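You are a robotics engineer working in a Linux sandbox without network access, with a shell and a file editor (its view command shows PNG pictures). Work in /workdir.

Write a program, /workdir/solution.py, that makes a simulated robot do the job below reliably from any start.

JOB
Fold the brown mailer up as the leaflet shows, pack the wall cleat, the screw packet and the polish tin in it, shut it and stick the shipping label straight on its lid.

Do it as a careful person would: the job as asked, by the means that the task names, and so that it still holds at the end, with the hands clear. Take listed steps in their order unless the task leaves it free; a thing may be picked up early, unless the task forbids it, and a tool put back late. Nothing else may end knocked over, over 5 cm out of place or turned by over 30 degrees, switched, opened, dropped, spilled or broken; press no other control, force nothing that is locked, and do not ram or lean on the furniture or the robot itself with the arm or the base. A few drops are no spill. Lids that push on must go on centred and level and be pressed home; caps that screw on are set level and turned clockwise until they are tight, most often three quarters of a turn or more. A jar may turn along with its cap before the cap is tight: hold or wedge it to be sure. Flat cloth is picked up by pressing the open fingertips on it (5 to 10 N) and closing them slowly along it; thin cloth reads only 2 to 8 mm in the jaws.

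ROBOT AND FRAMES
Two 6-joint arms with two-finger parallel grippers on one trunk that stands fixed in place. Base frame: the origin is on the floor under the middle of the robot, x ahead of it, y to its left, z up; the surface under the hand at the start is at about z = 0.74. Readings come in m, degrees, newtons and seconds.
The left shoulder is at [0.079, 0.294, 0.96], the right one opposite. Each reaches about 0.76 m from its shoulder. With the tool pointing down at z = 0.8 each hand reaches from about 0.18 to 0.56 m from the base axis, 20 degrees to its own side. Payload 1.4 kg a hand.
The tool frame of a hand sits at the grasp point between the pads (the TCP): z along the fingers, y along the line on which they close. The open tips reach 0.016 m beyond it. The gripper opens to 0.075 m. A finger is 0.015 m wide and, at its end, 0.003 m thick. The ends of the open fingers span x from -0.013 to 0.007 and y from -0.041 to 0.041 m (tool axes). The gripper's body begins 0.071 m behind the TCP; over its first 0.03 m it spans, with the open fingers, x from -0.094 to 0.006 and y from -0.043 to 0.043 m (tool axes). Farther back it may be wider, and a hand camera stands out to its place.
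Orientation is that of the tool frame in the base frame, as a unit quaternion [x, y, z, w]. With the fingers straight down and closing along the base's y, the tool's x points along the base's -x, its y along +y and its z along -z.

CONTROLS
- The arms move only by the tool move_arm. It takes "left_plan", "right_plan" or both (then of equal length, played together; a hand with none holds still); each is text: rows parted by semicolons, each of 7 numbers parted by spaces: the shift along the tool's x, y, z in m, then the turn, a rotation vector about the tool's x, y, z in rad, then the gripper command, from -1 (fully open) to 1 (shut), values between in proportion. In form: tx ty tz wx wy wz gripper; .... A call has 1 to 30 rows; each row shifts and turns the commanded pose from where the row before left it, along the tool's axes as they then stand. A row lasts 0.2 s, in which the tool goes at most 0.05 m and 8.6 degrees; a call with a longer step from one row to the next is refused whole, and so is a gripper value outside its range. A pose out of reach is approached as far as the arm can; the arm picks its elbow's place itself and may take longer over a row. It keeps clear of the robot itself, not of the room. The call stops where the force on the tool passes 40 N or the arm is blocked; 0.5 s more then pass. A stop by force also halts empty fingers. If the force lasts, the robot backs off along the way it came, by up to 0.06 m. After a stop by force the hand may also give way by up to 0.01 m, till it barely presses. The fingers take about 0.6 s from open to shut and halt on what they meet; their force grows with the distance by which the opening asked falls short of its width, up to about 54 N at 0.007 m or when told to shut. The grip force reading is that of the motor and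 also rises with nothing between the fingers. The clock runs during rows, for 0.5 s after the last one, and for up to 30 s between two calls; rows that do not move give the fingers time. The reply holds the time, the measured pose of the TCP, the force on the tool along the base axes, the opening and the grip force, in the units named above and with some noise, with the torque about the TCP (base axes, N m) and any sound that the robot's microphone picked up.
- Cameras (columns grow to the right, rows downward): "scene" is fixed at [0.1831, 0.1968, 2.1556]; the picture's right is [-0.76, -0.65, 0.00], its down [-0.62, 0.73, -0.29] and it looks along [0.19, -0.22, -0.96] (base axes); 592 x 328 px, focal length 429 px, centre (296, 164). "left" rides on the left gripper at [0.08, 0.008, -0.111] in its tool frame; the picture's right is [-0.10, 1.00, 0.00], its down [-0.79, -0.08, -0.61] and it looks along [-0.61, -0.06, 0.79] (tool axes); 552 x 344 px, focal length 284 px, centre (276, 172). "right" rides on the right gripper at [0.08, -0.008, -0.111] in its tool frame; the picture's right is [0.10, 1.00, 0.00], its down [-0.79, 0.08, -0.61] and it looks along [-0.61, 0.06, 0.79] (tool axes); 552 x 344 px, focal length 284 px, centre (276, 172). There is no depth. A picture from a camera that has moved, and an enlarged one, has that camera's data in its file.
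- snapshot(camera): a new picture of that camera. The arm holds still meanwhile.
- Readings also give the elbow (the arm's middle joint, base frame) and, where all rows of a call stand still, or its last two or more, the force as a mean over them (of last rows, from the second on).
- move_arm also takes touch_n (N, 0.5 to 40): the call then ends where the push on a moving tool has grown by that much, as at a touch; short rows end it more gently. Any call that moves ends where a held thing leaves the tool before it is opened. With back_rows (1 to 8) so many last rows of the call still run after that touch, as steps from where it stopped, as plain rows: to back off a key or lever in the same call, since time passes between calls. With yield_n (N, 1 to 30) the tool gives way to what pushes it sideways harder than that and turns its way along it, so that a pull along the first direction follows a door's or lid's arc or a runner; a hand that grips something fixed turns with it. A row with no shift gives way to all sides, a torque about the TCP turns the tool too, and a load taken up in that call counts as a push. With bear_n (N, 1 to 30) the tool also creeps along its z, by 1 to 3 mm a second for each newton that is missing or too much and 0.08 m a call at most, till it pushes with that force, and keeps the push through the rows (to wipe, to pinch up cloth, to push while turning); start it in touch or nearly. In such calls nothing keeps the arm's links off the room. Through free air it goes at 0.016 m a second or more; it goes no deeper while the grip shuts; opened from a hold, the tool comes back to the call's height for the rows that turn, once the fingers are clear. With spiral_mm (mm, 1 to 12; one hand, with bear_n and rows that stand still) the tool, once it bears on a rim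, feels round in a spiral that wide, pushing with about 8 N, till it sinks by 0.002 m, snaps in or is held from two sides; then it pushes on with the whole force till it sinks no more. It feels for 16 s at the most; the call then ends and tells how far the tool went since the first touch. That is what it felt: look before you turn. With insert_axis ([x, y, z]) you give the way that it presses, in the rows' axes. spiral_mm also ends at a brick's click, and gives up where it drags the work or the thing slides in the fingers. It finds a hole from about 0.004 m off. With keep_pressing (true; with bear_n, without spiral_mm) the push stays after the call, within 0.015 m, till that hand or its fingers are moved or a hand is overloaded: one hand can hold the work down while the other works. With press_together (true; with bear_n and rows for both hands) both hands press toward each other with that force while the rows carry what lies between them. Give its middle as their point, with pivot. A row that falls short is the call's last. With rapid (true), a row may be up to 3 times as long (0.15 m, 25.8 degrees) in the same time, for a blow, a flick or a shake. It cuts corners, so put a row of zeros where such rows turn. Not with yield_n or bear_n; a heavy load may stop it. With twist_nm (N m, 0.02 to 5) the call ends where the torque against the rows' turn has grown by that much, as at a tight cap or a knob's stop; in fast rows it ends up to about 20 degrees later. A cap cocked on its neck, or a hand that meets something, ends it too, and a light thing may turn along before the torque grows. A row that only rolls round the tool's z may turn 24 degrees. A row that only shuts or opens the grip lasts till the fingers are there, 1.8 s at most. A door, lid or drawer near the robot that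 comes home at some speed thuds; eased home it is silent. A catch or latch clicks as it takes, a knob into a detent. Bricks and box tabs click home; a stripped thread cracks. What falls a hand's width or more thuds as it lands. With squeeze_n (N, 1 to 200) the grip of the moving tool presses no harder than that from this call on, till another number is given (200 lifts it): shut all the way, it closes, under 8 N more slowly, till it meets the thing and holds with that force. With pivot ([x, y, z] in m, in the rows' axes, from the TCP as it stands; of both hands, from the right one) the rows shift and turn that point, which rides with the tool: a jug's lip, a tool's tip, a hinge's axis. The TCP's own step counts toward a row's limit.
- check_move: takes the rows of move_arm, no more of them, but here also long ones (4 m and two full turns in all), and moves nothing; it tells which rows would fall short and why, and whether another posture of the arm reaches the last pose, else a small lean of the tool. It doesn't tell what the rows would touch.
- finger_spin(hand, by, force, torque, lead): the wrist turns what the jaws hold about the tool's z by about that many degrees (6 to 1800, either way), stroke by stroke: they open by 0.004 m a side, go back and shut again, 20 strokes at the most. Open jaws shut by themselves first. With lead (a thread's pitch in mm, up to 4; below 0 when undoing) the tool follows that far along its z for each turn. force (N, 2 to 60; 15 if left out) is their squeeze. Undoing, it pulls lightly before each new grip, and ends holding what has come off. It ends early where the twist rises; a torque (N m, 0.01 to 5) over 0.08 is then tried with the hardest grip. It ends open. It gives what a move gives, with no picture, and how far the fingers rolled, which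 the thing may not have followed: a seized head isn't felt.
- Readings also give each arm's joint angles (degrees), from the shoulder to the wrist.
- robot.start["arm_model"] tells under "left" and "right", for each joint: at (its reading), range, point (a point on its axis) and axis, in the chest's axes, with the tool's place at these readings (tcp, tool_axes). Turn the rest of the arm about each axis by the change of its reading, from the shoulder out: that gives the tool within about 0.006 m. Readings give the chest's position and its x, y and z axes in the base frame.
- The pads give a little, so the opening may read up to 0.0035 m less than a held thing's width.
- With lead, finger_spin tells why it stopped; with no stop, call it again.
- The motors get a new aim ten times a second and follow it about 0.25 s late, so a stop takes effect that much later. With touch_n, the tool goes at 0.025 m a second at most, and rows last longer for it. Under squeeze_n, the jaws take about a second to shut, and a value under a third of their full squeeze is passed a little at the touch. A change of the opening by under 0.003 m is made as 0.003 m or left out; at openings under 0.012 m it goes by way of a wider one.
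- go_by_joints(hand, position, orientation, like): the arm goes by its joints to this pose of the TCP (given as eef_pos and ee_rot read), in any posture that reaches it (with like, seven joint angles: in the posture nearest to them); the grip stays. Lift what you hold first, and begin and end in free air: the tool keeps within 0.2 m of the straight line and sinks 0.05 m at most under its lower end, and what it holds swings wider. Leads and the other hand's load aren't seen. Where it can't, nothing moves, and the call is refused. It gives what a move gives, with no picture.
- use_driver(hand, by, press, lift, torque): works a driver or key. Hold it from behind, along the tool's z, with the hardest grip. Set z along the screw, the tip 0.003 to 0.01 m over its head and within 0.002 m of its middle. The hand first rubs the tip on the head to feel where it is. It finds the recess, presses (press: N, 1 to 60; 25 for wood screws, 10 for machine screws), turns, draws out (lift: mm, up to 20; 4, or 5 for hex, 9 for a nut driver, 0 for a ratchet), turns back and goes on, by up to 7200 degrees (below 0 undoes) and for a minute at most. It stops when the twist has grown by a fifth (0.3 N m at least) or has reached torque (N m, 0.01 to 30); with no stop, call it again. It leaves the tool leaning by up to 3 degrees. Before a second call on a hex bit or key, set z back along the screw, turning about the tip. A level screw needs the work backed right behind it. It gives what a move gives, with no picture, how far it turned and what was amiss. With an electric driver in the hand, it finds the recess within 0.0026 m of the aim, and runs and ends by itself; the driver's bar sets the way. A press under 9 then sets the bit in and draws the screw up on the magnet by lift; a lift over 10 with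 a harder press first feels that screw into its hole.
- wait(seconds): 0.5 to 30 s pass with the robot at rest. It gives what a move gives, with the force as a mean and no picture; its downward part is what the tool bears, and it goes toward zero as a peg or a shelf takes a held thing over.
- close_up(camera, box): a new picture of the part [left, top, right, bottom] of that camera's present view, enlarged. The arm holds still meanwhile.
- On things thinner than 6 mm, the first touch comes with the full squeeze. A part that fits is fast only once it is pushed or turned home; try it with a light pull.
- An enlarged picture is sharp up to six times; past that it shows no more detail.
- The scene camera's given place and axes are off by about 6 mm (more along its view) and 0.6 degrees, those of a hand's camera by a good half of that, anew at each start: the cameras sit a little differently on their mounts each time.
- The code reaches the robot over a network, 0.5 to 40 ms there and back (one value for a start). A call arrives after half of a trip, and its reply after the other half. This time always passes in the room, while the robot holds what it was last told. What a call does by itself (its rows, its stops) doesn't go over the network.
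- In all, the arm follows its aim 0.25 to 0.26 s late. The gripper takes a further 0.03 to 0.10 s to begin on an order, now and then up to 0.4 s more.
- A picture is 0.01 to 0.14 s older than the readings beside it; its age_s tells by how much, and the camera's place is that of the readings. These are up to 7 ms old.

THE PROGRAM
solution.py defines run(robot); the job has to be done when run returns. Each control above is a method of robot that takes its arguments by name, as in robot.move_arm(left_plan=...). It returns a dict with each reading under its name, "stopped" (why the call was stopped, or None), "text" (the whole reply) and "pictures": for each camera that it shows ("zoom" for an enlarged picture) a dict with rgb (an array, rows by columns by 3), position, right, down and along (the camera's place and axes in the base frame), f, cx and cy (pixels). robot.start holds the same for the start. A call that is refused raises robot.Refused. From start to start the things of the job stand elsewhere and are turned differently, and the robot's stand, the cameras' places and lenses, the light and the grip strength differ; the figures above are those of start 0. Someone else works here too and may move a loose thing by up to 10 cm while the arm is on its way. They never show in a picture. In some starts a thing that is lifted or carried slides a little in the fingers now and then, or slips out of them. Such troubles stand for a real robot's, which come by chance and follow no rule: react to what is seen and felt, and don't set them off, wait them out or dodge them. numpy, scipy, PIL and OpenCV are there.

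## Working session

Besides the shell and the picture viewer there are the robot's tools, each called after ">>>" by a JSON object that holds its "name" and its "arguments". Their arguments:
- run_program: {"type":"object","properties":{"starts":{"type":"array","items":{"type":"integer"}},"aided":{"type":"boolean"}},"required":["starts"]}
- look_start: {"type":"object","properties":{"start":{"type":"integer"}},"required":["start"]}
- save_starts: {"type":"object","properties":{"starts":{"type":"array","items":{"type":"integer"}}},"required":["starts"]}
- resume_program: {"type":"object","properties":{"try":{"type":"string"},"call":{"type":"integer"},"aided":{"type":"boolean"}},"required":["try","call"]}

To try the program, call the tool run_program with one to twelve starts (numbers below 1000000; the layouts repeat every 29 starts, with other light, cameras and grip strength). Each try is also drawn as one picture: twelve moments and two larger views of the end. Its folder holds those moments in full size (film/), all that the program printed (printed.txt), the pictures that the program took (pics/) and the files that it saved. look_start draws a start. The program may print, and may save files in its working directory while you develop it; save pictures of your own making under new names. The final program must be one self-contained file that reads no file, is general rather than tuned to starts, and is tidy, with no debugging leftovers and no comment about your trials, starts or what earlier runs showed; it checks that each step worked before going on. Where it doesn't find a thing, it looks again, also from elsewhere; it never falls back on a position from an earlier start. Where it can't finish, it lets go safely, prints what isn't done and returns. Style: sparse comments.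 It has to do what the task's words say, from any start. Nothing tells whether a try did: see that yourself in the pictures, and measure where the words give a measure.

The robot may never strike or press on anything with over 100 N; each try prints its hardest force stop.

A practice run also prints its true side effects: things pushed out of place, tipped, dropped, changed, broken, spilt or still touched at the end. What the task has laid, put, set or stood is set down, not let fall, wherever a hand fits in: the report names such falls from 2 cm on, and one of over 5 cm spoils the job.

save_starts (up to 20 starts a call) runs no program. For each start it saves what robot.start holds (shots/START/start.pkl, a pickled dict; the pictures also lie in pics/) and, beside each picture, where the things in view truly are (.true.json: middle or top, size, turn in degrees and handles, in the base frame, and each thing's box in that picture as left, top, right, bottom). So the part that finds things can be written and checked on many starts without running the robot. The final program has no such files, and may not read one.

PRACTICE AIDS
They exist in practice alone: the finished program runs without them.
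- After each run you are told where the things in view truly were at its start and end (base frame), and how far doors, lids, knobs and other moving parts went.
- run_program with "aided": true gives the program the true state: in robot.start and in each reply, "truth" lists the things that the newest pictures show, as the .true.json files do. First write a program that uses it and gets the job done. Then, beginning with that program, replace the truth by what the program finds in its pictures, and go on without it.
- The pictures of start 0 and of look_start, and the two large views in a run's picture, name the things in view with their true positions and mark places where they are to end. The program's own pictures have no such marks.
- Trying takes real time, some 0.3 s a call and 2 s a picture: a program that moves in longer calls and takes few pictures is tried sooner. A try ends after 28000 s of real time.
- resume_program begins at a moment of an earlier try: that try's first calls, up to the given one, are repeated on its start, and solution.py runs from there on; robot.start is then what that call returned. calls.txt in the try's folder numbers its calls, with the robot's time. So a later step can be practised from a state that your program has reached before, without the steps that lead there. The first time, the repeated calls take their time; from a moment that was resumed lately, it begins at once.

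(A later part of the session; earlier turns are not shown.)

```bash
cd /workdir && wc -l src/*.py && cat src/a_geom.py src/b_arm.py
```

```text
   116 src/a_geom.py
   103 src/b_arm.py
   130 src/c_mailer.py
   212 src/d_vision.py
    59 src/d_wares.py
   107 src/d_xlabel.py
   223 src/e_rig.py
   118 src/f_calib.py
   168 src/f_plan.py
   327 src/g_fold.py
   189 src/h_pack.py
    90 src/i_shut.py
   158 src/j_label.py
   184 src/k_job.py
     2 src/x1.py
     2 src/x2.py
    32 src/x_base.py
   102 src/x_dev.py
  2322 total
"""Folds a roll-end mailer, packs it, shuts it and labels it with two arms."""
import heapq
import itertools
import re

import cv2
import numpy as np
from scipy.ndimage import map_coordinates
from scipy.optimize import least_squares
from scipy.spatial.transform import Rotation

MM = 0.001
TABLE = 0.74
HANDS = ('left', 'right')
SIDE = {'left': 1, 'right': -1}
OTHER = {'left': 'right', 'right': 'left'}
EX, EY, EZ = np.eye(3)


class Trouble(Exception):
    """A step did not work."""


def vec(*values):
    return np.array(values, float)


def norm(v):
    return float(np.linalg.norm(v))


def unit(v):
    return np.asarray(v, float) / norm(v)


def cosd(a):
    return np.cos(np.radians(a))


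def sind(a):
    return np.sin(np.radians(a))


def wrap(degrees, period=360):
    return (degrees + period / 2) % period - period / 2


def rot(rotvec):
    return cv2.Rodrigues(np.asarray(rotvec, float))[0]


def rotvec(matrix):
    return Rotation.from_matrix(matrix).as_rotvec()


def turn(axis, degrees):
    return rot(unit(axis) * np.radians(degrees))


def pose(R=None, p=(0, 0, 0)):
    T = np.eye(4)
    T[:3, 3] = p
    if R is not None:
        T[:3, :3] = R
    return T


def inv(T):
    return pose(T[:3, :3].T, -T[:3, :3].T @ T[:3, 3])


def apply(T, points):
    return np.asarray(points, float) @ T[:3, :3].T + T[:3, 3]


def about(point, axis, degrees):
    R = turn(axis, degrees)
    return pose(R, point - R @ point)


def shifted(T, d):
    return pose(T[:3, :3], T[:3, 3] + d)


def nudge(x):
    return pose(rot(x[3:6]), x[:3])


def gap(A, B):
    """Shift and rotation vector that lead from pose A to pose B, in A's axes."""
    D = inv(A) @ B
    return np.r_[D[:3, 3], rotvec(D[:3, :3])]


def blend(A, B, t):
    R = A[:3, :3] @ rot(t * rotvec(A[:3, :3].T @ B[:3, :3]))
    return pose(R, A[:3, 3] + t * (B[:3, 3] - A[:3, 3]))


def axes(z, x):
    z = unit(z)
    x = unit(np.asarray(x, float) - z * np.dot(x, z))
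    return np.c_[x, np.cross(z, x), z]


def on_table(x, y, yaw):
    return pose(turn(EZ, yaw), (x, y, TABLE))


def flat(points, z=0.0):
    return np.c_[points, np.full(len(points), z)]


def heading(T):
    return float(np.degrees(np.arctan2(T[1, 0], T[0, 0])))


# ---------------------------------------------------------------- arms

TIP = vec(0, 0, 16) * MM
CORNER = vec(5, 0, 16) * MM  # where leaning fingertips touch
JAW = 0.075
MOVING = [0, 1, 3, 4, 5, 6]


FINGER = np.array([(x, y, z) for z in np.linspace(16, -55, 9) for y in (0, 2.5 + (16 - z) / 4)
                   for x in np.linspace(np.interp(-z, (-16, 35, 55), (-6, -58, -94)), 6, 4)]) * MM
PALM = np.array([(x, y, z) for x in np.linspace(-94, 6, 5) for y in np.linspace(-45, 45, 4) for z in (-64, -95)]
                + [(x, y, z) for x in (35, 65, 95) for y in (-21, 21) for z in (-96, -126)]) * MM


def tool(R, at, point=TIP):
    """The hand's pose with axes R that puts its given point at a place."""
    return pose(R, np.asarray(at, float) - R @ point)


class Arm:
    """Closed-form kinematics of one arm, with the offsets of its joint readings."""

    def __init__(self, hand, start):
        model = start['arm_model'][hand]
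        points = np.array(model['point'])[MOVING] + start['chest position']
        self.hand, self.side = hand, SIDE[hand]
        self.limits = np.radians(np.array(model['range'])[MOVING])
        self.base = vec(points[0, 0], points[0, 1], points[1, 2])
        self.offset = np.zeros(6)
        self.shift = np.zeros(3)
        self.mount = np.eye(4)

    SHOULDER, UPPER, FORE, WRIST = 0.02, 0.264, vec(0.245, 0.06), 0.074
    HAND = vec(0.044, 0, 0.1663)
    STIFFNESS = vec(200, 250, 200, 16, 16, 9)
    HOME = np.radians((0, 20, 88, 72, 90, 0))

    def chain(self, q):
        """Tool pose and the places of shoulder, elbow, wrist pitch and wrist yaw."""
        R1 = rot(EZ * (-self.side * q[0]))
        shoulder = self.base + R1[:, 0] * self.SHOULDER
        elbow = shoulder + R1 @ vec(np.sin(q[1]), 0, np.cos(q[1])) * self.UPPER
        R3 = R1 @ rot(EY * (q[1] + q[2] - np.pi / 2))
        pitch = elbow + R3 @ vec(self.FORE[0], 0, self.FORE[1])
        R4 = R3 @ rot(EY * q[3])
        wrist = pitch + R4[:, 0] * self.WRIST
        R = R4 @ rot(EZ * (self.side * (q[4] - np.pi / 2))) @ rot(EX * (-self.side * q[5])) @ np.c_[-EZ, EY, EX]
        return pose(R, wrist + R @ self.HAND), (shoulder, elbow, pitch, wrist), R4

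    def forward(self, q):
        return self.chain(q)[0]

    def inverse(self, T):
        """Joint angles for a pose, and how far inside their ranges they are (degrees)."""
        R = T[:3, :3]
        w = T[:3, 3] - R @ self.HAND - self.base
        yaw = np.arctan2(w[1], w[0])
        R = rot(-EZ * yaw) @ R
        pitch = np.pi / 2 + np.arctan2(-R[0, 2], -R[2, 2])
        swing = np.arcsin(np.clip(R[1, 2], -1, 1))
        rest = rot(-EZ * swing) @ rot(-EY * pitch) @ R
        roll = np.arctan2(rest[2, 1], rest[1, 1])
        x = np.hypot(w[0], w[1]) - self.SHOULDER - self.WRIST * np.cos(pitch)
        z = w[2] + self.WRIST * np.sin(pitch)
        fore, reach = norm(self.FORE), np.hypot(x, z)
        c = (reach ** 2 - self.UPPER ** 2 - fore ** 2) / (2 * self.UPPER * fore)
        bend = np.arccos(np.clip(c, -1, 1))
        q1 = np.arctan2(x, z) - np.arctan2(fore * np.sin(bend), self.UPPER + fore * np.cos(bend))
        q2 = bend + np.arctan2(self.FORE[1], self.FORE[0])
        q = vec(-self.side * yaw, q1, q2, pitch - q1 - q2 + np.pi / 2,
                np.pi / 2 + self.side * swing, -self.side * roll)
        room = np.minimum(q - self.offset - self.limits[:, 0], self.limits[:, 1] - q + self.offset).min()
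        return q, float(np.degrees(min(room, 0.6 * (bend - 0.15) - max(c - 1, 0))))

    def adjust(self, offset, shift, mount):
        """Takes over a calibration; in the home posture the wrist's offsets turn the hand without shifting it."""
        bent = self.forward(self.HOME + offset * (0, 0, 0, 1, 1, 1))
        self.offset, self.shift, self.mount = offset.copy(), shift + (self.forward(self.HOME) - bent)[:3, 3], nudge(mount)

    def to_true(self, T):
        return shifted(self.forward(self.inverse(T)[0] + self.offset), self.shift)

    def to_read(self, T):
        return self.forward(self.inverse(shifted(T, -self.shift))[0] - self.offset)

    def room(self, T):
        return self.inverse(T)[1]

    def pushing(self, T, force, point=TIP):
        """The pose to ask of the soft joints so that the hand, standing at T, pushes with a force."""
        q = self.inverse(T)[0]
        here = apply(self.forward(q), point)
        torque = [(apply(self.forward(q + d), point) - here) @ force / 1e-5 for d in np.eye(6) * 1e-5]
        return self.forward(q + torque / self.STIFFNESS)

    def spheres(self, T, jaw):
        """Centres and radii that stand for the hand, the wrist and the forearm."""
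        _, (_, elbow, pitch, wrist), R = self.chain(self.inverse(T)[0])
        hand = np.vstack([(FINGER + EY * jaw / 2) * (1, s, 1) for s in (-1, 1)] + [PALM])
        links = np.vstack([np.linspace(elbow, pitch, 7), np.linspace(pitch, wrist + T[:3, 2] * 0.05, 5),
                           wrist + R[:, 2] * 0.04, wrist + R[:, 2] * 0.075])
        return np.vstack([apply(T, hand), links]), np.r_[np.zeros(len(hand)), np.full(len(links), 0.035)]
```

```bash
cd /workdir && cat src/c_mailer.py src/e_rig.py
```

```text
# ---------------------------------------------------------------- the mailer's shape

CARD = 3 * MM


def both_sides(half):
    return half + [(-x, y) for x, y in half[::-1]]


def blank_panels():
    """name: (parent, hinge point, hinge axis, outline). x runs to the right, y to the lid; mm."""
    panels = {
        'floor': (None, (0, 0), (1, 0), both_sides([(103.3, -65.6), (103.3, 65.6)])),
        'front': ('floor', (0, -65.6), (-1, 0), both_sides([(100.4, -134.3), (100.4, -65.6)])),
        'back': ('floor', (0, 65.6), (1, 0), both_sides([(100.4, 65.6), (100.4, 134.5)])),
        'lid': ('back', (0, 134.5), (1, 0), both_sides([(92.4, 134.5), (92.4, 262.4)])),
        'tuck': ('lid', (0, 262.4), (1, 0), both_sides(
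            [(87.5, 262.4), (87.5, 303), (85.8, 311.5), (81, 318.8), (74, 323.7), (65.5, 325.4)])),
    }
    ear = [(100.4, 69), (157.5, 69), (161.5, 73), (161.5, 117), (137, 130.4), (100.4, 132.7)]
    sided = {
        'outer': ('floor', 103.3, [(103.3, -66.8), (172.4, -66.8), (172.4, 66.8), (103.3, 66.8)]),
        'top': ('outer', 172.4, [(172.4, -62.6), (179.1, -62.4), (179.1, 62.4), (172.4, 62.6)]),
        'inner': ('top', 179.1, [(179.1, -62.4), (246.4, -60), (246.4, -48), (249.4, -46), (249.4, -24),
                                 (246.4, -22), (246.4, 22), (249.4, 24), (249.4, 46), (246.4, 48),
                                 (246.4, 60), (179.1, 62.4)]),
        'back ear': ('back', 100.4, ear),
        'front ear': ('front', 100.4, [(x, -y) for x, y in ear[::-1]]),
        'wing': ('lid', 92.4, [(92.4, 138), (103, 139.8), (112, 143.5), (121, 149.8), (130, 158.5), (138, 168.5),
                               (145, 179.5), (152, 191.5), (152, 234.8), (92.4, 255.5)]),
    }
    for name, (parent, x, outline) in sided.items():
        for hand in HANDS:
            s = -SIDE[hand]
            panels[f'{hand} {name}'] = (f'{hand} {parent}' if parent in sided else parent, (s * x, 0), (0, -s),
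                                        [(s * u, v) for u, v in outline][::s])
    return {name: (parent, vec(*point, 1.5) * MM, vec(*axis, 0), np.array(outline, float) * MM)
            for name, (parent, point, axis, outline) in panels.items()}


PANELS = blank_panels()
NAMES = list(PANELS)
FORMED = {'front': 88, 'back': 89} | {f'{hand} {part}': angle for hand in HANDS for part, angle in (
    ('front ear', 90), ('back ear', 90), ('outer', 90), ('top', 80), ('inner', 100))}


def inside(outline, points):
    """Which of the 2-D points lie within a polygon."""
    a, b = outline, np.roll(outline, -1, 0)
    x, y = points[..., 0, None], points[..., 1, None]
    spans = (a[:, 1] > y) != (b[:, 1] > y)
    cross = a[:, 0] + (y - a[:, 1]) * (b[:, 0] - a[:, 0]) / (b[:, 1] - a[:, 1] + 1e-12)
    return (spans & (x < cross)).sum(-1) % 2 == 1


def distance_to(outline, points):
    """How far 2-D points lie outside a polygon."""
    a, d = outline, np.roll(outline, -1, 0) - outline
    t = np.clip(((points[:, None] - a) * d).sum(-1) / (d * d).sum(-1), 0, 1)
    return np.linalg.norm(points[:, None] - a - t[..., None] * d, axis=-1).min(1) * ~inside(outline, points)


def rim_samples(step=4 * MM):
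    """Points on the cut edges: panel index, place and outward normal in the flat blank."""
    index, places, normals = [], [], []
    for k, name in enumerate(NAMES):
        outline = PANELS[name][3]
        for a, b in zip(outline, np.roll(outline, -1, 0)):
            if norm(b - a) < 5 * MM:
                continue
            count, along = max(1, int(norm(b - a) / step)), unit(b - a)
            for t in (np.arange(count) + 0.5) / count:
                index.append(k)
                places.append(np.r_[a + t * (b - a), CARD / 2])
                normals.append((along[1], -along[0], 0))
    return np.array(index), np.array(places), np.array(normals)


RIM_PANEL, RIM, RIM_OUT = rim_samples()


class Mailer:
    """Where the mailer's floor lies and how far each panel is folded (degrees)."""

    def __init__(self, place, angles=None):
        self.place = place
        self.angles = dict.fromkeys(NAMES, 0.0) | (angles or {})

    def folded(self, angles):
        return Mailer(self.place, self.angles | angles)

    def frames(self):
        frames = {}
        for name, (parent, point, axis, _) in PANELS.items():
            frames[name] = frames[parent] @ about(point, axis, self.angles[name]) if parent else self.place
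        return frames

    def corners(self):
        return {name: apply(frame, flat(PANELS[name][3], CARD / 2)) for name, frame in self.frames().items()}

    def at(self, x, y, z=0.0, panel='floor'):
        frame = self.place if panel == 'floor' else self.frames()[panel]
        return apply(frame, vec(x, y, z) * MM)

    def way(self, x, y, z=0.0):
        return self.place[:3, :3] @ vec(x, y, z)

    def clearance(self, centres, radii):
        """The least room between spheres and the panels that stand up."""
        least = np.inf
        for name, frame in self.frames().items():
            if frame[2, 2] < 0.95:
                p = apply(inv(frame), centres)
                least = min(least, (np.hypot(distance_to(PANELS[name][3], p[:, :2]), p[:, 2] - CARD / 2) - radii).min())
        return least - CARD / 2

    def hidden(self, eye, points, frames, but=None):
        """Which points have card between them and the eye."""
        covered = np.zeros(len(points), bool)
        for k, name in enumerate(NAMES):
            back = inv(frames[name])
            e, p = apply(back, eye), apply(back, points)
            t = (CARD / 2 - e[2]) / (p[:, 2] - e[2] + 1e-12)
            before = (t > 0) & ((1 - t) * np.linalg.norm(p - e, axis=1) > 2 * MM)
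            if but is not None:
                before &= but != k
            covered[before] |= inside(PANELS[name][3], (e + t[:, None] * (p - e))[before, :2])
        return covered


# ---------------------------------------------------------------- moving

DOWN = axes(-EZ, -EX)


def leaning(yaw, lean):
    """Hand axes with the fingers leaning toward a heading, closing level and across it."""
    return turn(EZ, yaw) @ turn(EY, -lean) @ DOWN


def grip_for(width):
    return float(np.clip(1 - 2 * width / JAW, -1, 1))


class Rig:
    """The robot in calibrated coordinates."""

    def __init__(self, robot):
        self.robot, self.reply = robot, robot.start
        self.arm = {hand: Arm(hand, robot.start) for hand in HANDS}
        self.aim = {hand: self.read(hand) for hand in HANDS}
        self.grip = dict.fromkeys(HANDS, -1.0)
        self.bench, self.laden, self.clicks, self.halted = None, False, 0, set()
        pictures = robot.start['pictures']
        self.gain = {camera: balance(picture['rgb']) for camera, picture in pictures.items()}
        self.scene = View(pictures['scene'])
        for hand in HANDS:
            self.arm[hand].camera = inv(self.read(hand)) @ View(pictures[hand]).given

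    def read(self, hand):
        return pose(Rotation.from_quat(self.reply[hand + '_ee_rot']).as_matrix(), self.reply[hand + '_eef_pos'])

    def where(self, hand):
        return self.arm[hand].to_true(self.read(hand))

    def goal(self, hand):
        return self.arm[hand].to_true(self.aim[hand])

    def force(self, hand):
        return np.array(self.reply.get(hand + '_mean force', self.reply[hand + '_contact_force']))

    def width(self, hand):
        return self.reply[hand + '_grip_width']

    def ease(self, hand, T, mailer=None, jaw=JAW):
        """The least of a hand's room to the things about it (mm) and to its joints' ends."""
        arm = self.arm[hand]
        centres, radii = arm.spheres(T, jaw)
        radii = radii - (np.linalg.norm(centres - T[:3, 3], axis=1) < 0.025 + jaw / 2) * 8 * MM
        trunk = np.maximum(centres[:, 0] - 0.162, centres[:, 2] - 0.862)
        rooms = [(trunk - radii).min(), (centres[:, 2] - radii - TABLE)[2 * len(FINGER):].min()]
        rooms += [thing.clearance(centres, radii) for thing in (mailer, self.bench) if thing]
        return min(min(rooms) / MM, 3 * arm.room(T))

    def move(self, paths, step=0.04, swing=7.5, rest=0, **options):
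        """Plays lists of poses, or of (pose, jaw width), one list for each hand."""
        tracks = {hand: [] for hand in paths}
        last = {hand: self.goal(hand) for hand in paths}
        for k in range(max(map(len, paths.values()))):
            legs, count = {}, 1
            for hand, path in paths.items():
                target = path[min(k, len(path) - 1)]
                if isinstance(target, tuple):
                    target, self.grip[hand] = target[0], grip_for(target[1])
                d = gap(last[hand], target)
                count = max(count, int(np.ceil(max(norm(d[:3]) / step, np.degrees(norm(d[3:])) / swing) - 1e-3)))
                legs[hand] = target
            for hand, target in legs.items():
                tracks[hand] += [(self.arm[hand].to_read(blend(last[hand], target, (i + 1) / count)), self.grip[hand])
                                 for i in range(count)]
                last[hand] = target
        for track in tracks.values():
            track += track[-1:] * rest
        self.play(tracks, **options)

    def play(self, tracks, **options):
        while any(tracks.values()):
            plans, aim = {}, dict(self.aim)
            for hand, track in tracks.items():
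                rows = []
                for target, grip in track[:30]:
                    d = gap(aim[hand], target)
                    d *= min(1, 0.0495 / (norm(d[:3]) + 1e-9), 0.149 / (norm(d[3:]) + 1e-9))
                    rows.append(' '.join(f'{v:.6f}' for v in (*d, grip)))
                    aim[hand] = aim[hand] @ nudge(d)
                plans[hand + '_plan'] = ';'.join(rows)
            try:
                self.reply = self.robot.move_arm(**plans, **options)
            except self.robot.Refused as refusal:
                raise Trouble(f'a move was refused: {refusal}') from None
            self.aim, done = aim, 30
            self.clicks += self.reply['text'].count('click')
            stopped = self.reply['stopped'] or 'out of reach' in self.reply['text'] and 'a pose was out of reach'
            if stopped:
                self.aim |= {hand: self.read(hand) for hand in tracks}
                self.halted |= set(tracks)
                slipped = re.search(r'row (\d+).*left the tool', stopped)
                if self.laden or not slipped:
                    raise Trouble(stopped)
                done = int(slipped[1])
            for track in tracks.values():
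                del track[:done]

    def anchor(self):
        """After a stop the commanded pose is known only roughly; a move by the joints sets it anew."""
        for hand in sorted(self.halted):
            T = self.aim[hand]
            try:
                self.reply = self.robot.go_by_joints(hand=hand, position=T[:3, 3].tolist(), like=list(self.reply[hand + '_joint angles']),
                                                     orientation=Rotation.from_matrix(T[:3, :3]).as_quat().tolist())
            except self.robot.Refused:
                continue
            self.halted.remove(hand)

    def go(self, hand, *path, **options):
        self.move({hand: list(path)}, **options)

    def pause(self, seconds):
        self.reply = self.robot.wait(seconds=seconds)

    def look(self, camera, box=None):
        if box is None:
            picture = self.robot.snapshot(camera=camera)['pictures'][camera]
        else:
            picture = self.robot.close_up(camera=camera, box=[int(v) for v in box])['pictures']['zoom']
        if self.gain[camera] is None:
            self.gain[camera] = balance(picture['rgb'])
        view = View(picture, self.gain[camera])
        if camera == 'scene':
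            view.T = self.scene.T
        else:
            arm = self.arm[camera]
            view.read = view.given @ inv(arm.camera)
            view.hand = arm.to_true(view.read)
            view.T = view.hand @ arm.camera @ arm.mount
        return view

    def zoom(self, points, margin=0.02):
        """An enlarged picture of the scene camera that holds these points."""
        pixels = self.scene.project(points)
        pad = margin * self.scene.f / norm(np.mean(points, 0) - self.scene.T[:3, 3])
        size = self.scene.size
        half = size / 2 * np.clip(((np.ptp(pixels, axis=0) + 2 * pad) / size).max(), 1 / 6, 1)
        middle = np.clip((pixels.min(0) + pixels.max(0)) / 2, half, size - half)
        return self.look('scene', np.r_[middle - half, middle + half])


def parked(hand):
    return tool(turn(EZ, SIDE[hand] * 5) @ DOWN, (0.27, SIDE[hand] * 0.32, 0.96))


def apart(rig, left, right):
    """The room between the two arms at these poses (mm)."""
    (a, r), (b, s) = rig.arm['left'].spheres(left, 0), rig.arm['right'].spheres(right, 0.01)
    return (np.linalg.norm(a[:, None] - b, axis=2) - r[:, None] - s).min() / MM


def settle(rig, hand, T, jaw, tolerance=2 * MM):
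    """Brings the fingertips to T; returns the shift that makes up for the joints' sag."""
    extra = np.zeros(3)
    for _ in range(3):
        rig.go(hand, (shifted(T, extra), jaw), step=0.015, rest=1)
        short = apply(T, TIP) - apply(rig.where(hand), TIP)
        if norm(short) < tolerance:
            break
        extra += 0.8 * short
    return extra


def travel(rig, hand, target, mailer=None, jaw=None):
    """Goes to a pose by the roomiest of a few ways, turning as the joints would."""
    arm, start = rig.arm[hand], rig.goal(hand)
    a, b, shift = arm.inverse(start)[0], arm.inverse(target)[0], target[:3, 3] - start[:3, 3]
    shares = np.linspace(0, 1, 3 + int(max(norm(shift) / 0.03, np.degrees(np.abs(b - a)).max() / 6.5)))[1:]
    line = [pose(arm.forward(a + t * (b - a))[:3, :3], start[:3, 3] + t * shift) for t in shares[:-1]]
    best = (-np.inf, None)
    for z, (x, y) in itertools.product((0, 0.05), ((0, 0), (0, 0.05), (-0.05, 0.1), (-0.08, 0), (0.05, 0))):
        way = [shifted(T, np.sin(np.pi * t) * vec(x, arm.side * y, z)) for T, t in zip(line, shares)]
        least = min(rig.ease(hand, T, mailer) for T in way)
        if least > best[0] + 3:
            best = (least, way)
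        if least > 30:
            break
    dbg_travel(hand, best[0])
    rig.go(hand, *[T if jaw is None else (T, jaw) for T in best[1] + [target]], rest=1)


def free_hands(rig, mailer):
    """Opens the fingers a little, backs them out of whatever they were at and brings the hands home."""
    rig.laden = False
    for hand in HANDS:
        for way in (-rig.where(hand)[:3, 2] * 0.06, EZ * 0.06, EZ * 0.1):
            T = rig.where(hand)
            if norm(T[:3, 3] - parked(hand)[:3, 3]) < 0.02:
                break
            try:
                rig.go(hand, (T, min(rig.width(hand) + 0.014, JAW)), rest=2, squeeze_n=200)
                rig.go(hand, shifted(T, way), step=0.012)
                travel(rig, hand, parked(hand), mailer, JAW)
            except Trouble:
                continue


def observe(rig, mailer, *free):
    """Looks where the mailer lies now and how the named panels stand."""
    def fit(guess):
        view = rig.zoom(np.vstack([rim_points(guess), rim_points(guess.folded(dict.fromkeys(free[:1], 0)))]))
        seen, share = refit([view], guess, free)
        for name in free:
            angle = fold_angle(view, seen, name, seen.angles[name] + np.arange(-100, 41, 5))
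            if abs(angle - seen.angles[name]) > 20:
                seen, share = max((seen, share), refit([view], seen.folded({name: angle}), free), key=lambda found: found[1])
        return seen, share

    seen, share = fit(mailer)
    if share < 0.45:
        guess, _ = find_mailer(rig.look('scene'), mailer, range(-60, 61, 3))
        seen, share = max((seen, share), fit(guess), key=lambda found: found[1])
    dbg_seen(rig, seen, share, free)
    if share < 0.17:
        raise Trouble('the mailer does not look as it should')
    return seen
```

```bash
cd /workdir && cat src/g_fold.py
```

```text
# ---------------------------------------------------------------- folding

SETTING = 9  # seconds that a crease is held for it to keep most of its fold


class Side:
    """One hand's view of the mailer, in mm: u points from the middle to the hand's side, y to the lid, z up."""

    def __init__(self, rig, mailer, hand):
        self.rig, self.mailer, self.hand, self.s = rig, mailer, hand, -SIDE[hand]

    def at(self, u, y, z, panel='floor'):
        return self.mailer.at(self.s * u, y, z, panel)

    def facing(self, inward=0, away=0, yaw=0):
        """Hand axes: the fingers point inward and away by these angles; at yaw 0 they close along u."""
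        R = turn(EY, self.s * inward) @ turn(EX, away) @ turn(EZ, self.s * yaw) @ axes(-EZ, -EY)
        return self.mailer.place[:3, :3] @ R

    def tip(self, R, u, y, z, out=0):
        """The pose with the fingertips' middle, or the point out mm toward the outer finger, at a place."""
        return tool(R, self.at(u, y, z), TIP + EY * SIDE[self.hand] * out * MM)

    def go(self, *path, **options):
        self.rig.go(self.hand, *path, **options)


def hold_down(side, R, u, y, z=2, force=16):
    rig, hand = side.rig, side.hand
    side.go((side.tip(R, u, y + 12, 105 + z), 0), side.tip(R, u, y + 8, 40 + z), rest=1)
    T = side.tip(R, u, y, z)
    side.go(side.tip(R, u, y, 12 + z), T, step=0.012, rest=1)
    asked = force - 5
    for _ in range(3):
        side.go(rig.arm[hand].pushing(T, -EZ * asked), step=0.004, rest=2)
        missing = force + 2 - rig.force(hand)[2]
        if abs(missing) < 3:
            break
        asked += 0.7 * missing
    dbg('held', side)


class Flap:
    """A panel that lies flat, worked by one hand's outer finger. r is measured outward from its hinge."""

    def __init__(self, side, hinge, out, length):
        self.side, self.hinge, self.out, self.length = side, vec(*hinge), vec(*out), length

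    def finger(self, r, z, lean, jaw, push=(0, 0)):
        side = self.side
        if self.out[0]:
            R, offset = side.facing(lean), jaw / 2
        else:
            R, offset = side.facing(10, lean, 88), -jaw / 2
        T = side.tip(R, *(self.hinge + r * self.out), z, offset)
        force = side.mailer.way(*(-push[0] * self.out * (side.s, 1)), push[1])
        return side.rig.arm[side.hand].pushing(T, force), jaw * MM

    def beyond(self):
        """How far outside the free edge the outer finger stands (mm)."""
        side = self.side
        off = apply(side.rig.where(side.hand), TIP) - apply(self.finger(self.length, 0, 12, 60)[0], TIP)
        return off @ side.mailer.way(*(self.out * (side.s, 1))) / MM

    def catch(self, low, tries=1):
        """Lifts the free edge with the finger's pad, far enough for it to stay off the table."""
        side, L = self.side, self.length
        side.go(self.finger(L + 7, 40, 12, 60), rest=1)
        side.go(self.finger(L + 7, 4, 12, 60), step=0.012)
        for left in range(tries)[::-1]:
            side.go(self.finger(L + 7, low, 12, 60), step=0.008, rest=1)
            dbg('down', side)
            side.go(self.finger(L, low, 12, 60, (8, 0)), step=0.01, rest=min(left, 2))
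            dbg_note('beyond', low, self.beyond(), side.rig.force(side.hand))
            if not left or -10 < self.beyond() < 0.5:
                break
            if self.beyond() > 0:  # the table's edge is in the way
                low += 1.3
            else:
                side.go(self.finger(L - 5, 6, 12, 60), self.finger(L + 7, 6, 12, 60), step=0.01)
                low -= 2.5
        side.go(self.finger(L, low + 20, 12, 60, (8, 0)), step=0.001)
        dbg('edge', side)
        side.go(*[self.finger(L * cosd(a), L * sind(a) - 4, 12, np.interp(a, (30, 60), (60, 36)),
                              (np.interp(a, (10, 50), (8, 4)), 0)) for a in range(20, 71, 10)], step=0.006)
        dbg('lifted', side)
        side.go(self.finger(L - 5, L - 5, 12, 50), self.finger(L + 12, 45, 12, 60), self.finger(L + 8, 4, 12, 60),
                step=0.015, rest=1)
        dbg('out', side)

    def sweep(self, start, end, grasp=15):
        """Carries the lifted edge on round the hinge."""
        path = []
        for a in np.linspace(start, end, 13):
            lean, jaw = np.interp(a, (20, 80), (12, 36)), np.interp(a, (30, 70), (60, 34))
            slope = max(a, 90 - lean)
            r, z = self.length * vec(cosd(a), sind(a)) - grasp * vec(cosd(slope), sind(slope))
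            down = max(a - 80, 0)
            path.append(self.finger(r, max(z, 4), lean, jaw, 4 * vec(cosd(down), -sind(down))))
        self.side.go(*path, step=0.008, rest=1)
        dbg('swept', self.side)

    def flatten(self):
        r = 22 - self.length
        self.side.go(self.finger(r, 16, 36, 34, (1, -5)), self.finger(r, 9, 36, 34, (0, -12)), step=0.008, rest=2)
        dbg('flat', self.side)
        self.side.go(self.finger(r + 3, 22, 36, 34))

    def leave(self):
        r = 22 - self.length
        self.side.go(self.finger(r + 20, 55, 36, 34), self.finger(r + 55, 90, 25, 34), step=0.02)
        dbg('free', self.side)


def lift_off(side):
    """Takes a holding finger off the floor, away from the front wall."""
    T = side.rig.where(side.hand)
    side.go(*[shifted(T, side.mailer.way(0, y, z) * MM) for y, z in ((0, 10), (12, 20), (14, 60), (10, 110))],
            step=0.015)
    side.go(parked(side.hand))


def withdraw(rig, *hands):
    rig.move({hand: [shifted(rig.goal(hand), EZ * 0.07), parked(hand)] for hand in hands})


def crease_back_ear(rig, mailer, hand):
    side, other = Side(rig, mailer, hand), Side(rig, mailer, OTHER[hand])
    hold_down(other, other.facing(8, 5), 42, 96)
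    ear = Flap(side, (100.4, 96), (1, 0), 61)
    ear.catch(-8)
    ear.sweep(20, 140)
    ear.flatten()
    ear.leave()
    withdraw(rig, *HANDS)


def on_ear(side, wall, pitch, spot, dz=0):
    """The pose that holds the standing back ear at a spot (mm along the wall, mm off it)."""
    y, z = turn(EZ, wall)[:2, :2] @ spot
    return side.tip(side.facing(0, pitch), 100, 65.6 + y, 1.5 + z + dz)


def expect_layers(side, layers, what):
    if not -2 < side.rig.width(side.hand) / MM - 3 * layers < 3:
        raise Trouble(f'the {side.hand} hand has not got {what}')


def pinch_ear(side, wall, spot, pitch=0):
    side.go((on_ear(side, wall, pitch, spot, 55), 0.035), rest=1)
    side.go(on_ear(side, wall, pitch, spot), step=0.02, rest=1)
    side.go((on_ear(side, wall, pitch, spot), 0), rest=4)
    expect_layers(side, 1, 'the back ear')


def swing_back_wall(side, taken, start, end, spot):
    side.go(*[on_ear(side, a, a - taken, spot, -2.5 * min(1, (a - taken) / 20))
              for a in np.linspace(start, end, 7)[1:]], step=0.008, rest=1)


def let_go(side, jaw=0.025, back=0.07):
    T = side.rig.goal(side.hand)
    side.go((T, jaw), rest=2)
    side.go(shifted(T, -T[:3, 2] * back), step=0.025)


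def slide(rig, mailer, place, *hands):
    shift = place @ inv(mailer.place)
    rig.move({hand: [shift @ rig.goal(hand)] for hand in hands}, step=0.012, swing=3, rest=1)
    mailer.place = place


def crease_back_wall(rig, mailer, place):
    """Also draws the blank to a place while both hands hold it."""
    right, left = Side(rig, mailer, 'right'), Side(rig, mailer, 'left')
    start = mailer.angles['back']
    pinch_ear(right, start, (11, 40))
    swing_back_wall(right, start, start, 48, (11, 40))
    pinch_ear(left, 48, (30, 38))
    slide(rig, mailer, place @ pose(None, vec(-6, -19, 0) * MM), *HANDS)  # the swings push the blank on by this much
    let_go(right)
    right.go(parked('right'))
    swing_back_wall(left, 48, 48, 94, (30, 38))
    rig.pause(SETTING)
    dbg('94', left)
    swing_back_wall(left, 48, 94, 50, (30, 38))
    let_go(left)
    left.go(parked('left'))


def crease_front_wall(rig, mailer):
    side, other = Side(rig, mailer, 'right'), Side(rig, mailer, 'left')
    hold_down(other, other.facing(14, -10, 78), 35, 38, force=21)
    wall = Flap(side, (28, -65.6), (0, -1), 68.7)
    wall.catch(-3.5, 7)
    wall.sweep(20, 147)
    rig.pause(SETTING)
    dbg('set', side)
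    wall.leave()
    withdraw(rig, *HANDS)


def crease_front_ear(rig, mailer, hand):
    side, other = Side(rig, mailer, hand), Side(rig, mailer, OTHER[hand])
    hold_down(other, other.facing(4, 2), 50, -55)
    frame = mailer.folded({'front': 89}).frames()['front']
    R = frame[:3, :3] @ turn(EZ, side.s * 20) @ axes(EY, side.s * EX)

    def jaws(u, far, near, y=-103, push=(0, 0)):
        T = tool(R, apply(frame, vec(side.s * u, y, (far + near) / 2) * MM))
        return rig.arm[hand].pushing(T, frame[:3, :3] @ vec(side.s * push[0], 0, push[1])), (far - near) * MM

    side.go(jaws(150, -22, -42, -150), rest=1)
    side.go(jaws(150, -22, -42), step=0.02, rest=1)
    dbg('behind', side)
    side.go(jaws(151, 12, -20, push=(0, 2)), jaws(139, 28, -18, push=(-1.5, 1)), jaws(120, 38, -14, push=(-2.5, 0)), step=0.008, rest=1)
    dbg('90', side)
    side.go(jaws(102, 42, -5, push=(-2.5, 0)), jaws(88, 38, 0, push=(-2, 0)), jaws(80, 28, 0, push=(-1.5, 0)), jaws(72, 20, 0), step=0.008, rest=1)
    dbg('150', side)
    side.go(jaws(72, 4, 4), rest=5, squeeze_n=18)
    dbg('shut', side)
    expect_layers(side, 2.3, 'the front ear flat on its wall')
    side.go(jaws(72, 22, 0), rest=1, squeeze_n=200)
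    dbg('open', side)
    side.go(jaws(76, 34, 0, -120), jaws(84, 36, -2, -145), jaws(100, 40, -10, -165), step=0.012)
    dbg('free', side)
    side.go(parked(hand))
    lift_off(other)


def roll_side_wall(rig, mailer, hand):
    side, other = Side(rig, mailer, hand), Side(rig, mailer, OTHER[hand])
    level = rig.goal(other.hand)

    def far(u, z, lean, away, jaw=0, push=(0, 0)):
        T = side.tip(side.facing(lean, away), u, -8, z, -jaw / 2)
        return rig.arm[hand].pushing(T, mailer.way(side.s * push[0], 0, push[1])), jaw * MM

    def spot(outer, inner, d=50):
        half = (outer + inner) / 2
        return (vec(103.3, 1.5) + 69.1 * vec(cosd(outer), sind(outer)) + 6.7 * vec(cosd(half), sind(half))
                + d * vec(cosd(inner), sind(inner)) + 4 * vec(sind(inner), -cosd(inner)))

    side.go(far(262, 90, 32, 10))
    side.go(far(262, 10, 32, 10), step=0.02)
    other.go(about(other.at(103, 0, 0), mailer.way(0, other.s), 7) @ level, swing=2, rest=1)
    dbg('tilted', side)
    side.go(far(232, 10, 32, 10), step=0.01, rest=1)
    dbg('under', side)
    other.go(level, swing=2, rest=1)

    def rolled(outer, inner, d, lean, away, jaw, force=2):
        return far(*spot(outer, inner, d), lean, away, jaw, force * vec(-sind(inner), min(cosd(inner), 0)))

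    side.go(far(218, 28, 32, 12, push=(-1, 0)), rolled(35, 60, 48, 32, 16, 20), rolled(55, 80, 42, 32, 20, 40),
            rolled(75, 102, 38, 28, 25, 60), rolled(92, 125, 38, 22, 27, 72), step=0.008, rest=1)
    dbg('90', side)
    side.go(rolled(92, 150, 38, 16, 27, 72, 3), rolled(92, 170, 38, 13, 27, 72, 3), step=0.008, rest=1)
    dbg('168', side)
    side.go(rolled(90, 190, 38, 10, 27, 66, 4), rolled(90, 210, 42, 5, 27, 58, 4), rolled(90, 228, 50, 0, 27, 52, 4),
            step=0.008, rest=1)
    dbg('228', side)
    side.go(far(75, 26, 0, 27, 42), far(88, 24, 0, 27, 22), step=0.008, rest=1)
    dbg('250', side)
    clicks = rig.clicks
    for z in (27, 32, 36):
        side.go(far(94, z, 0, 27, 22), far(100, z, 0, 27, 0), rest=5, squeeze_n=200)
        dbg('shut', side)
        if rig.width(hand) < 0.012:
            side.go(far(100, z, 0, 27, 0), rest=1, squeeze_n=12)
            side.go(far(100, 12, 0, 27, 0), step=0.002, rest=1)  # the pads draw the tabs into their slots
            dbg('drag', side)
        if rig.clicks > clicks:
            break
        side.go((rig.goal(hand), 0.02), rest=2)
    else:
        raise Trouble(f'the tabs of the {hand} wall do not click home')
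    side.go(shifted(rig.where(hand), EZ * MM), rest=2, squeeze_n=200)
    dbg('hold', side)


def astride(side, panel, u, y, far, near, lean, push=(0, 0)):
    """Pose and jaw width for fingers that lie along a standing panel, far and near mm inside of its outer face."""
    frame = side.mailer.frames()[panel]
    down = 1 if panel == 'front' else -1
    R = frame[:3, :3] @ turn(EZ, side.s * down * lean) @ axes(down * EY, side.s * EX)
    T = tool(R, apply(frame, vec(side.s * u, y, (far + near) / 2) * MM))
    return side.rig.arm[side.hand].pushing(T, frame[:3, :3] @ vec(side.s * push[0], 0, push[1])), (far - near) * MM


def crease_wing(rig, mailer, hand):
    side, other = Side(rig, mailer, hand), Side(rig, mailer, OTHER[hand])
    other.go(astride(other, 'lid', 120, 335, 24, -21, 50))
    other.go(astride(other, 'lid', 55, 280, 24, -21, 50), step=0.02, rest=1)
    other.go(astride(other, 'lid', 55, 280, 1.5, 1.5, 50), rest=4)
    dbg('held', other)
    expect_layers(other, 1, 'the lid')

    def jaws(u, far, near, y=205, push=(0, 0)):
        return astride(side, 'lid', u, y, far, near, 60, push)

    side.go(jaws(190, -15, -35, 240))
    side.go(jaws(140, -15, -35), step=0.02, rest=1)
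    dbg('behind', side)
    side.go(jaws(141, 12, -20, push=(0, 2)), jaws(131, 28, -18, push=(-1.5, 1)), jaws(112, 38, -14, push=(-2.5, 0)), step=0.008, rest=1)
    dbg('90', side)
    side.go(jaws(94, 42, -6, push=(-3, 0)), jaws(80, 38, -2, push=(-2.5, 0)), jaws(72, 28, -2, push=(-1.5, 0)), jaws(62, 20, -2), step=0.008, rest=1)
    dbg('150', side)
    side.go(jaws(62, 4, 4), rest=8, squeeze_n=25)
    dbg('shut', side)
    expect_layers(side, 2, 'the wing flat on the lid')
    side.go(jaws(62, 24, -4), rest=1, squeeze_n=200)
    side.go(jaws(80, 42, -6), jaws(105, 48, -8, 215), jaws(160, 48, -8, 245), step=0.012)
    dbg('free', side)
    side.go(parked(hand))
    let_go(other, 0.04, 0.085)
    other.go(parked(other.hand))


def grip_wall(side):
    R = side.facing(0, 27)
    side.go((side.tip(R, 100, -40, 110), 0.04))
    side.go(side.tip(R, 100, -8, 35), step=0.02, rest=1)
    side.go((side.tip(R, 100, -8, 35), 0), rest=4)
    expect_layers(side, 3, 'the side wall')
```

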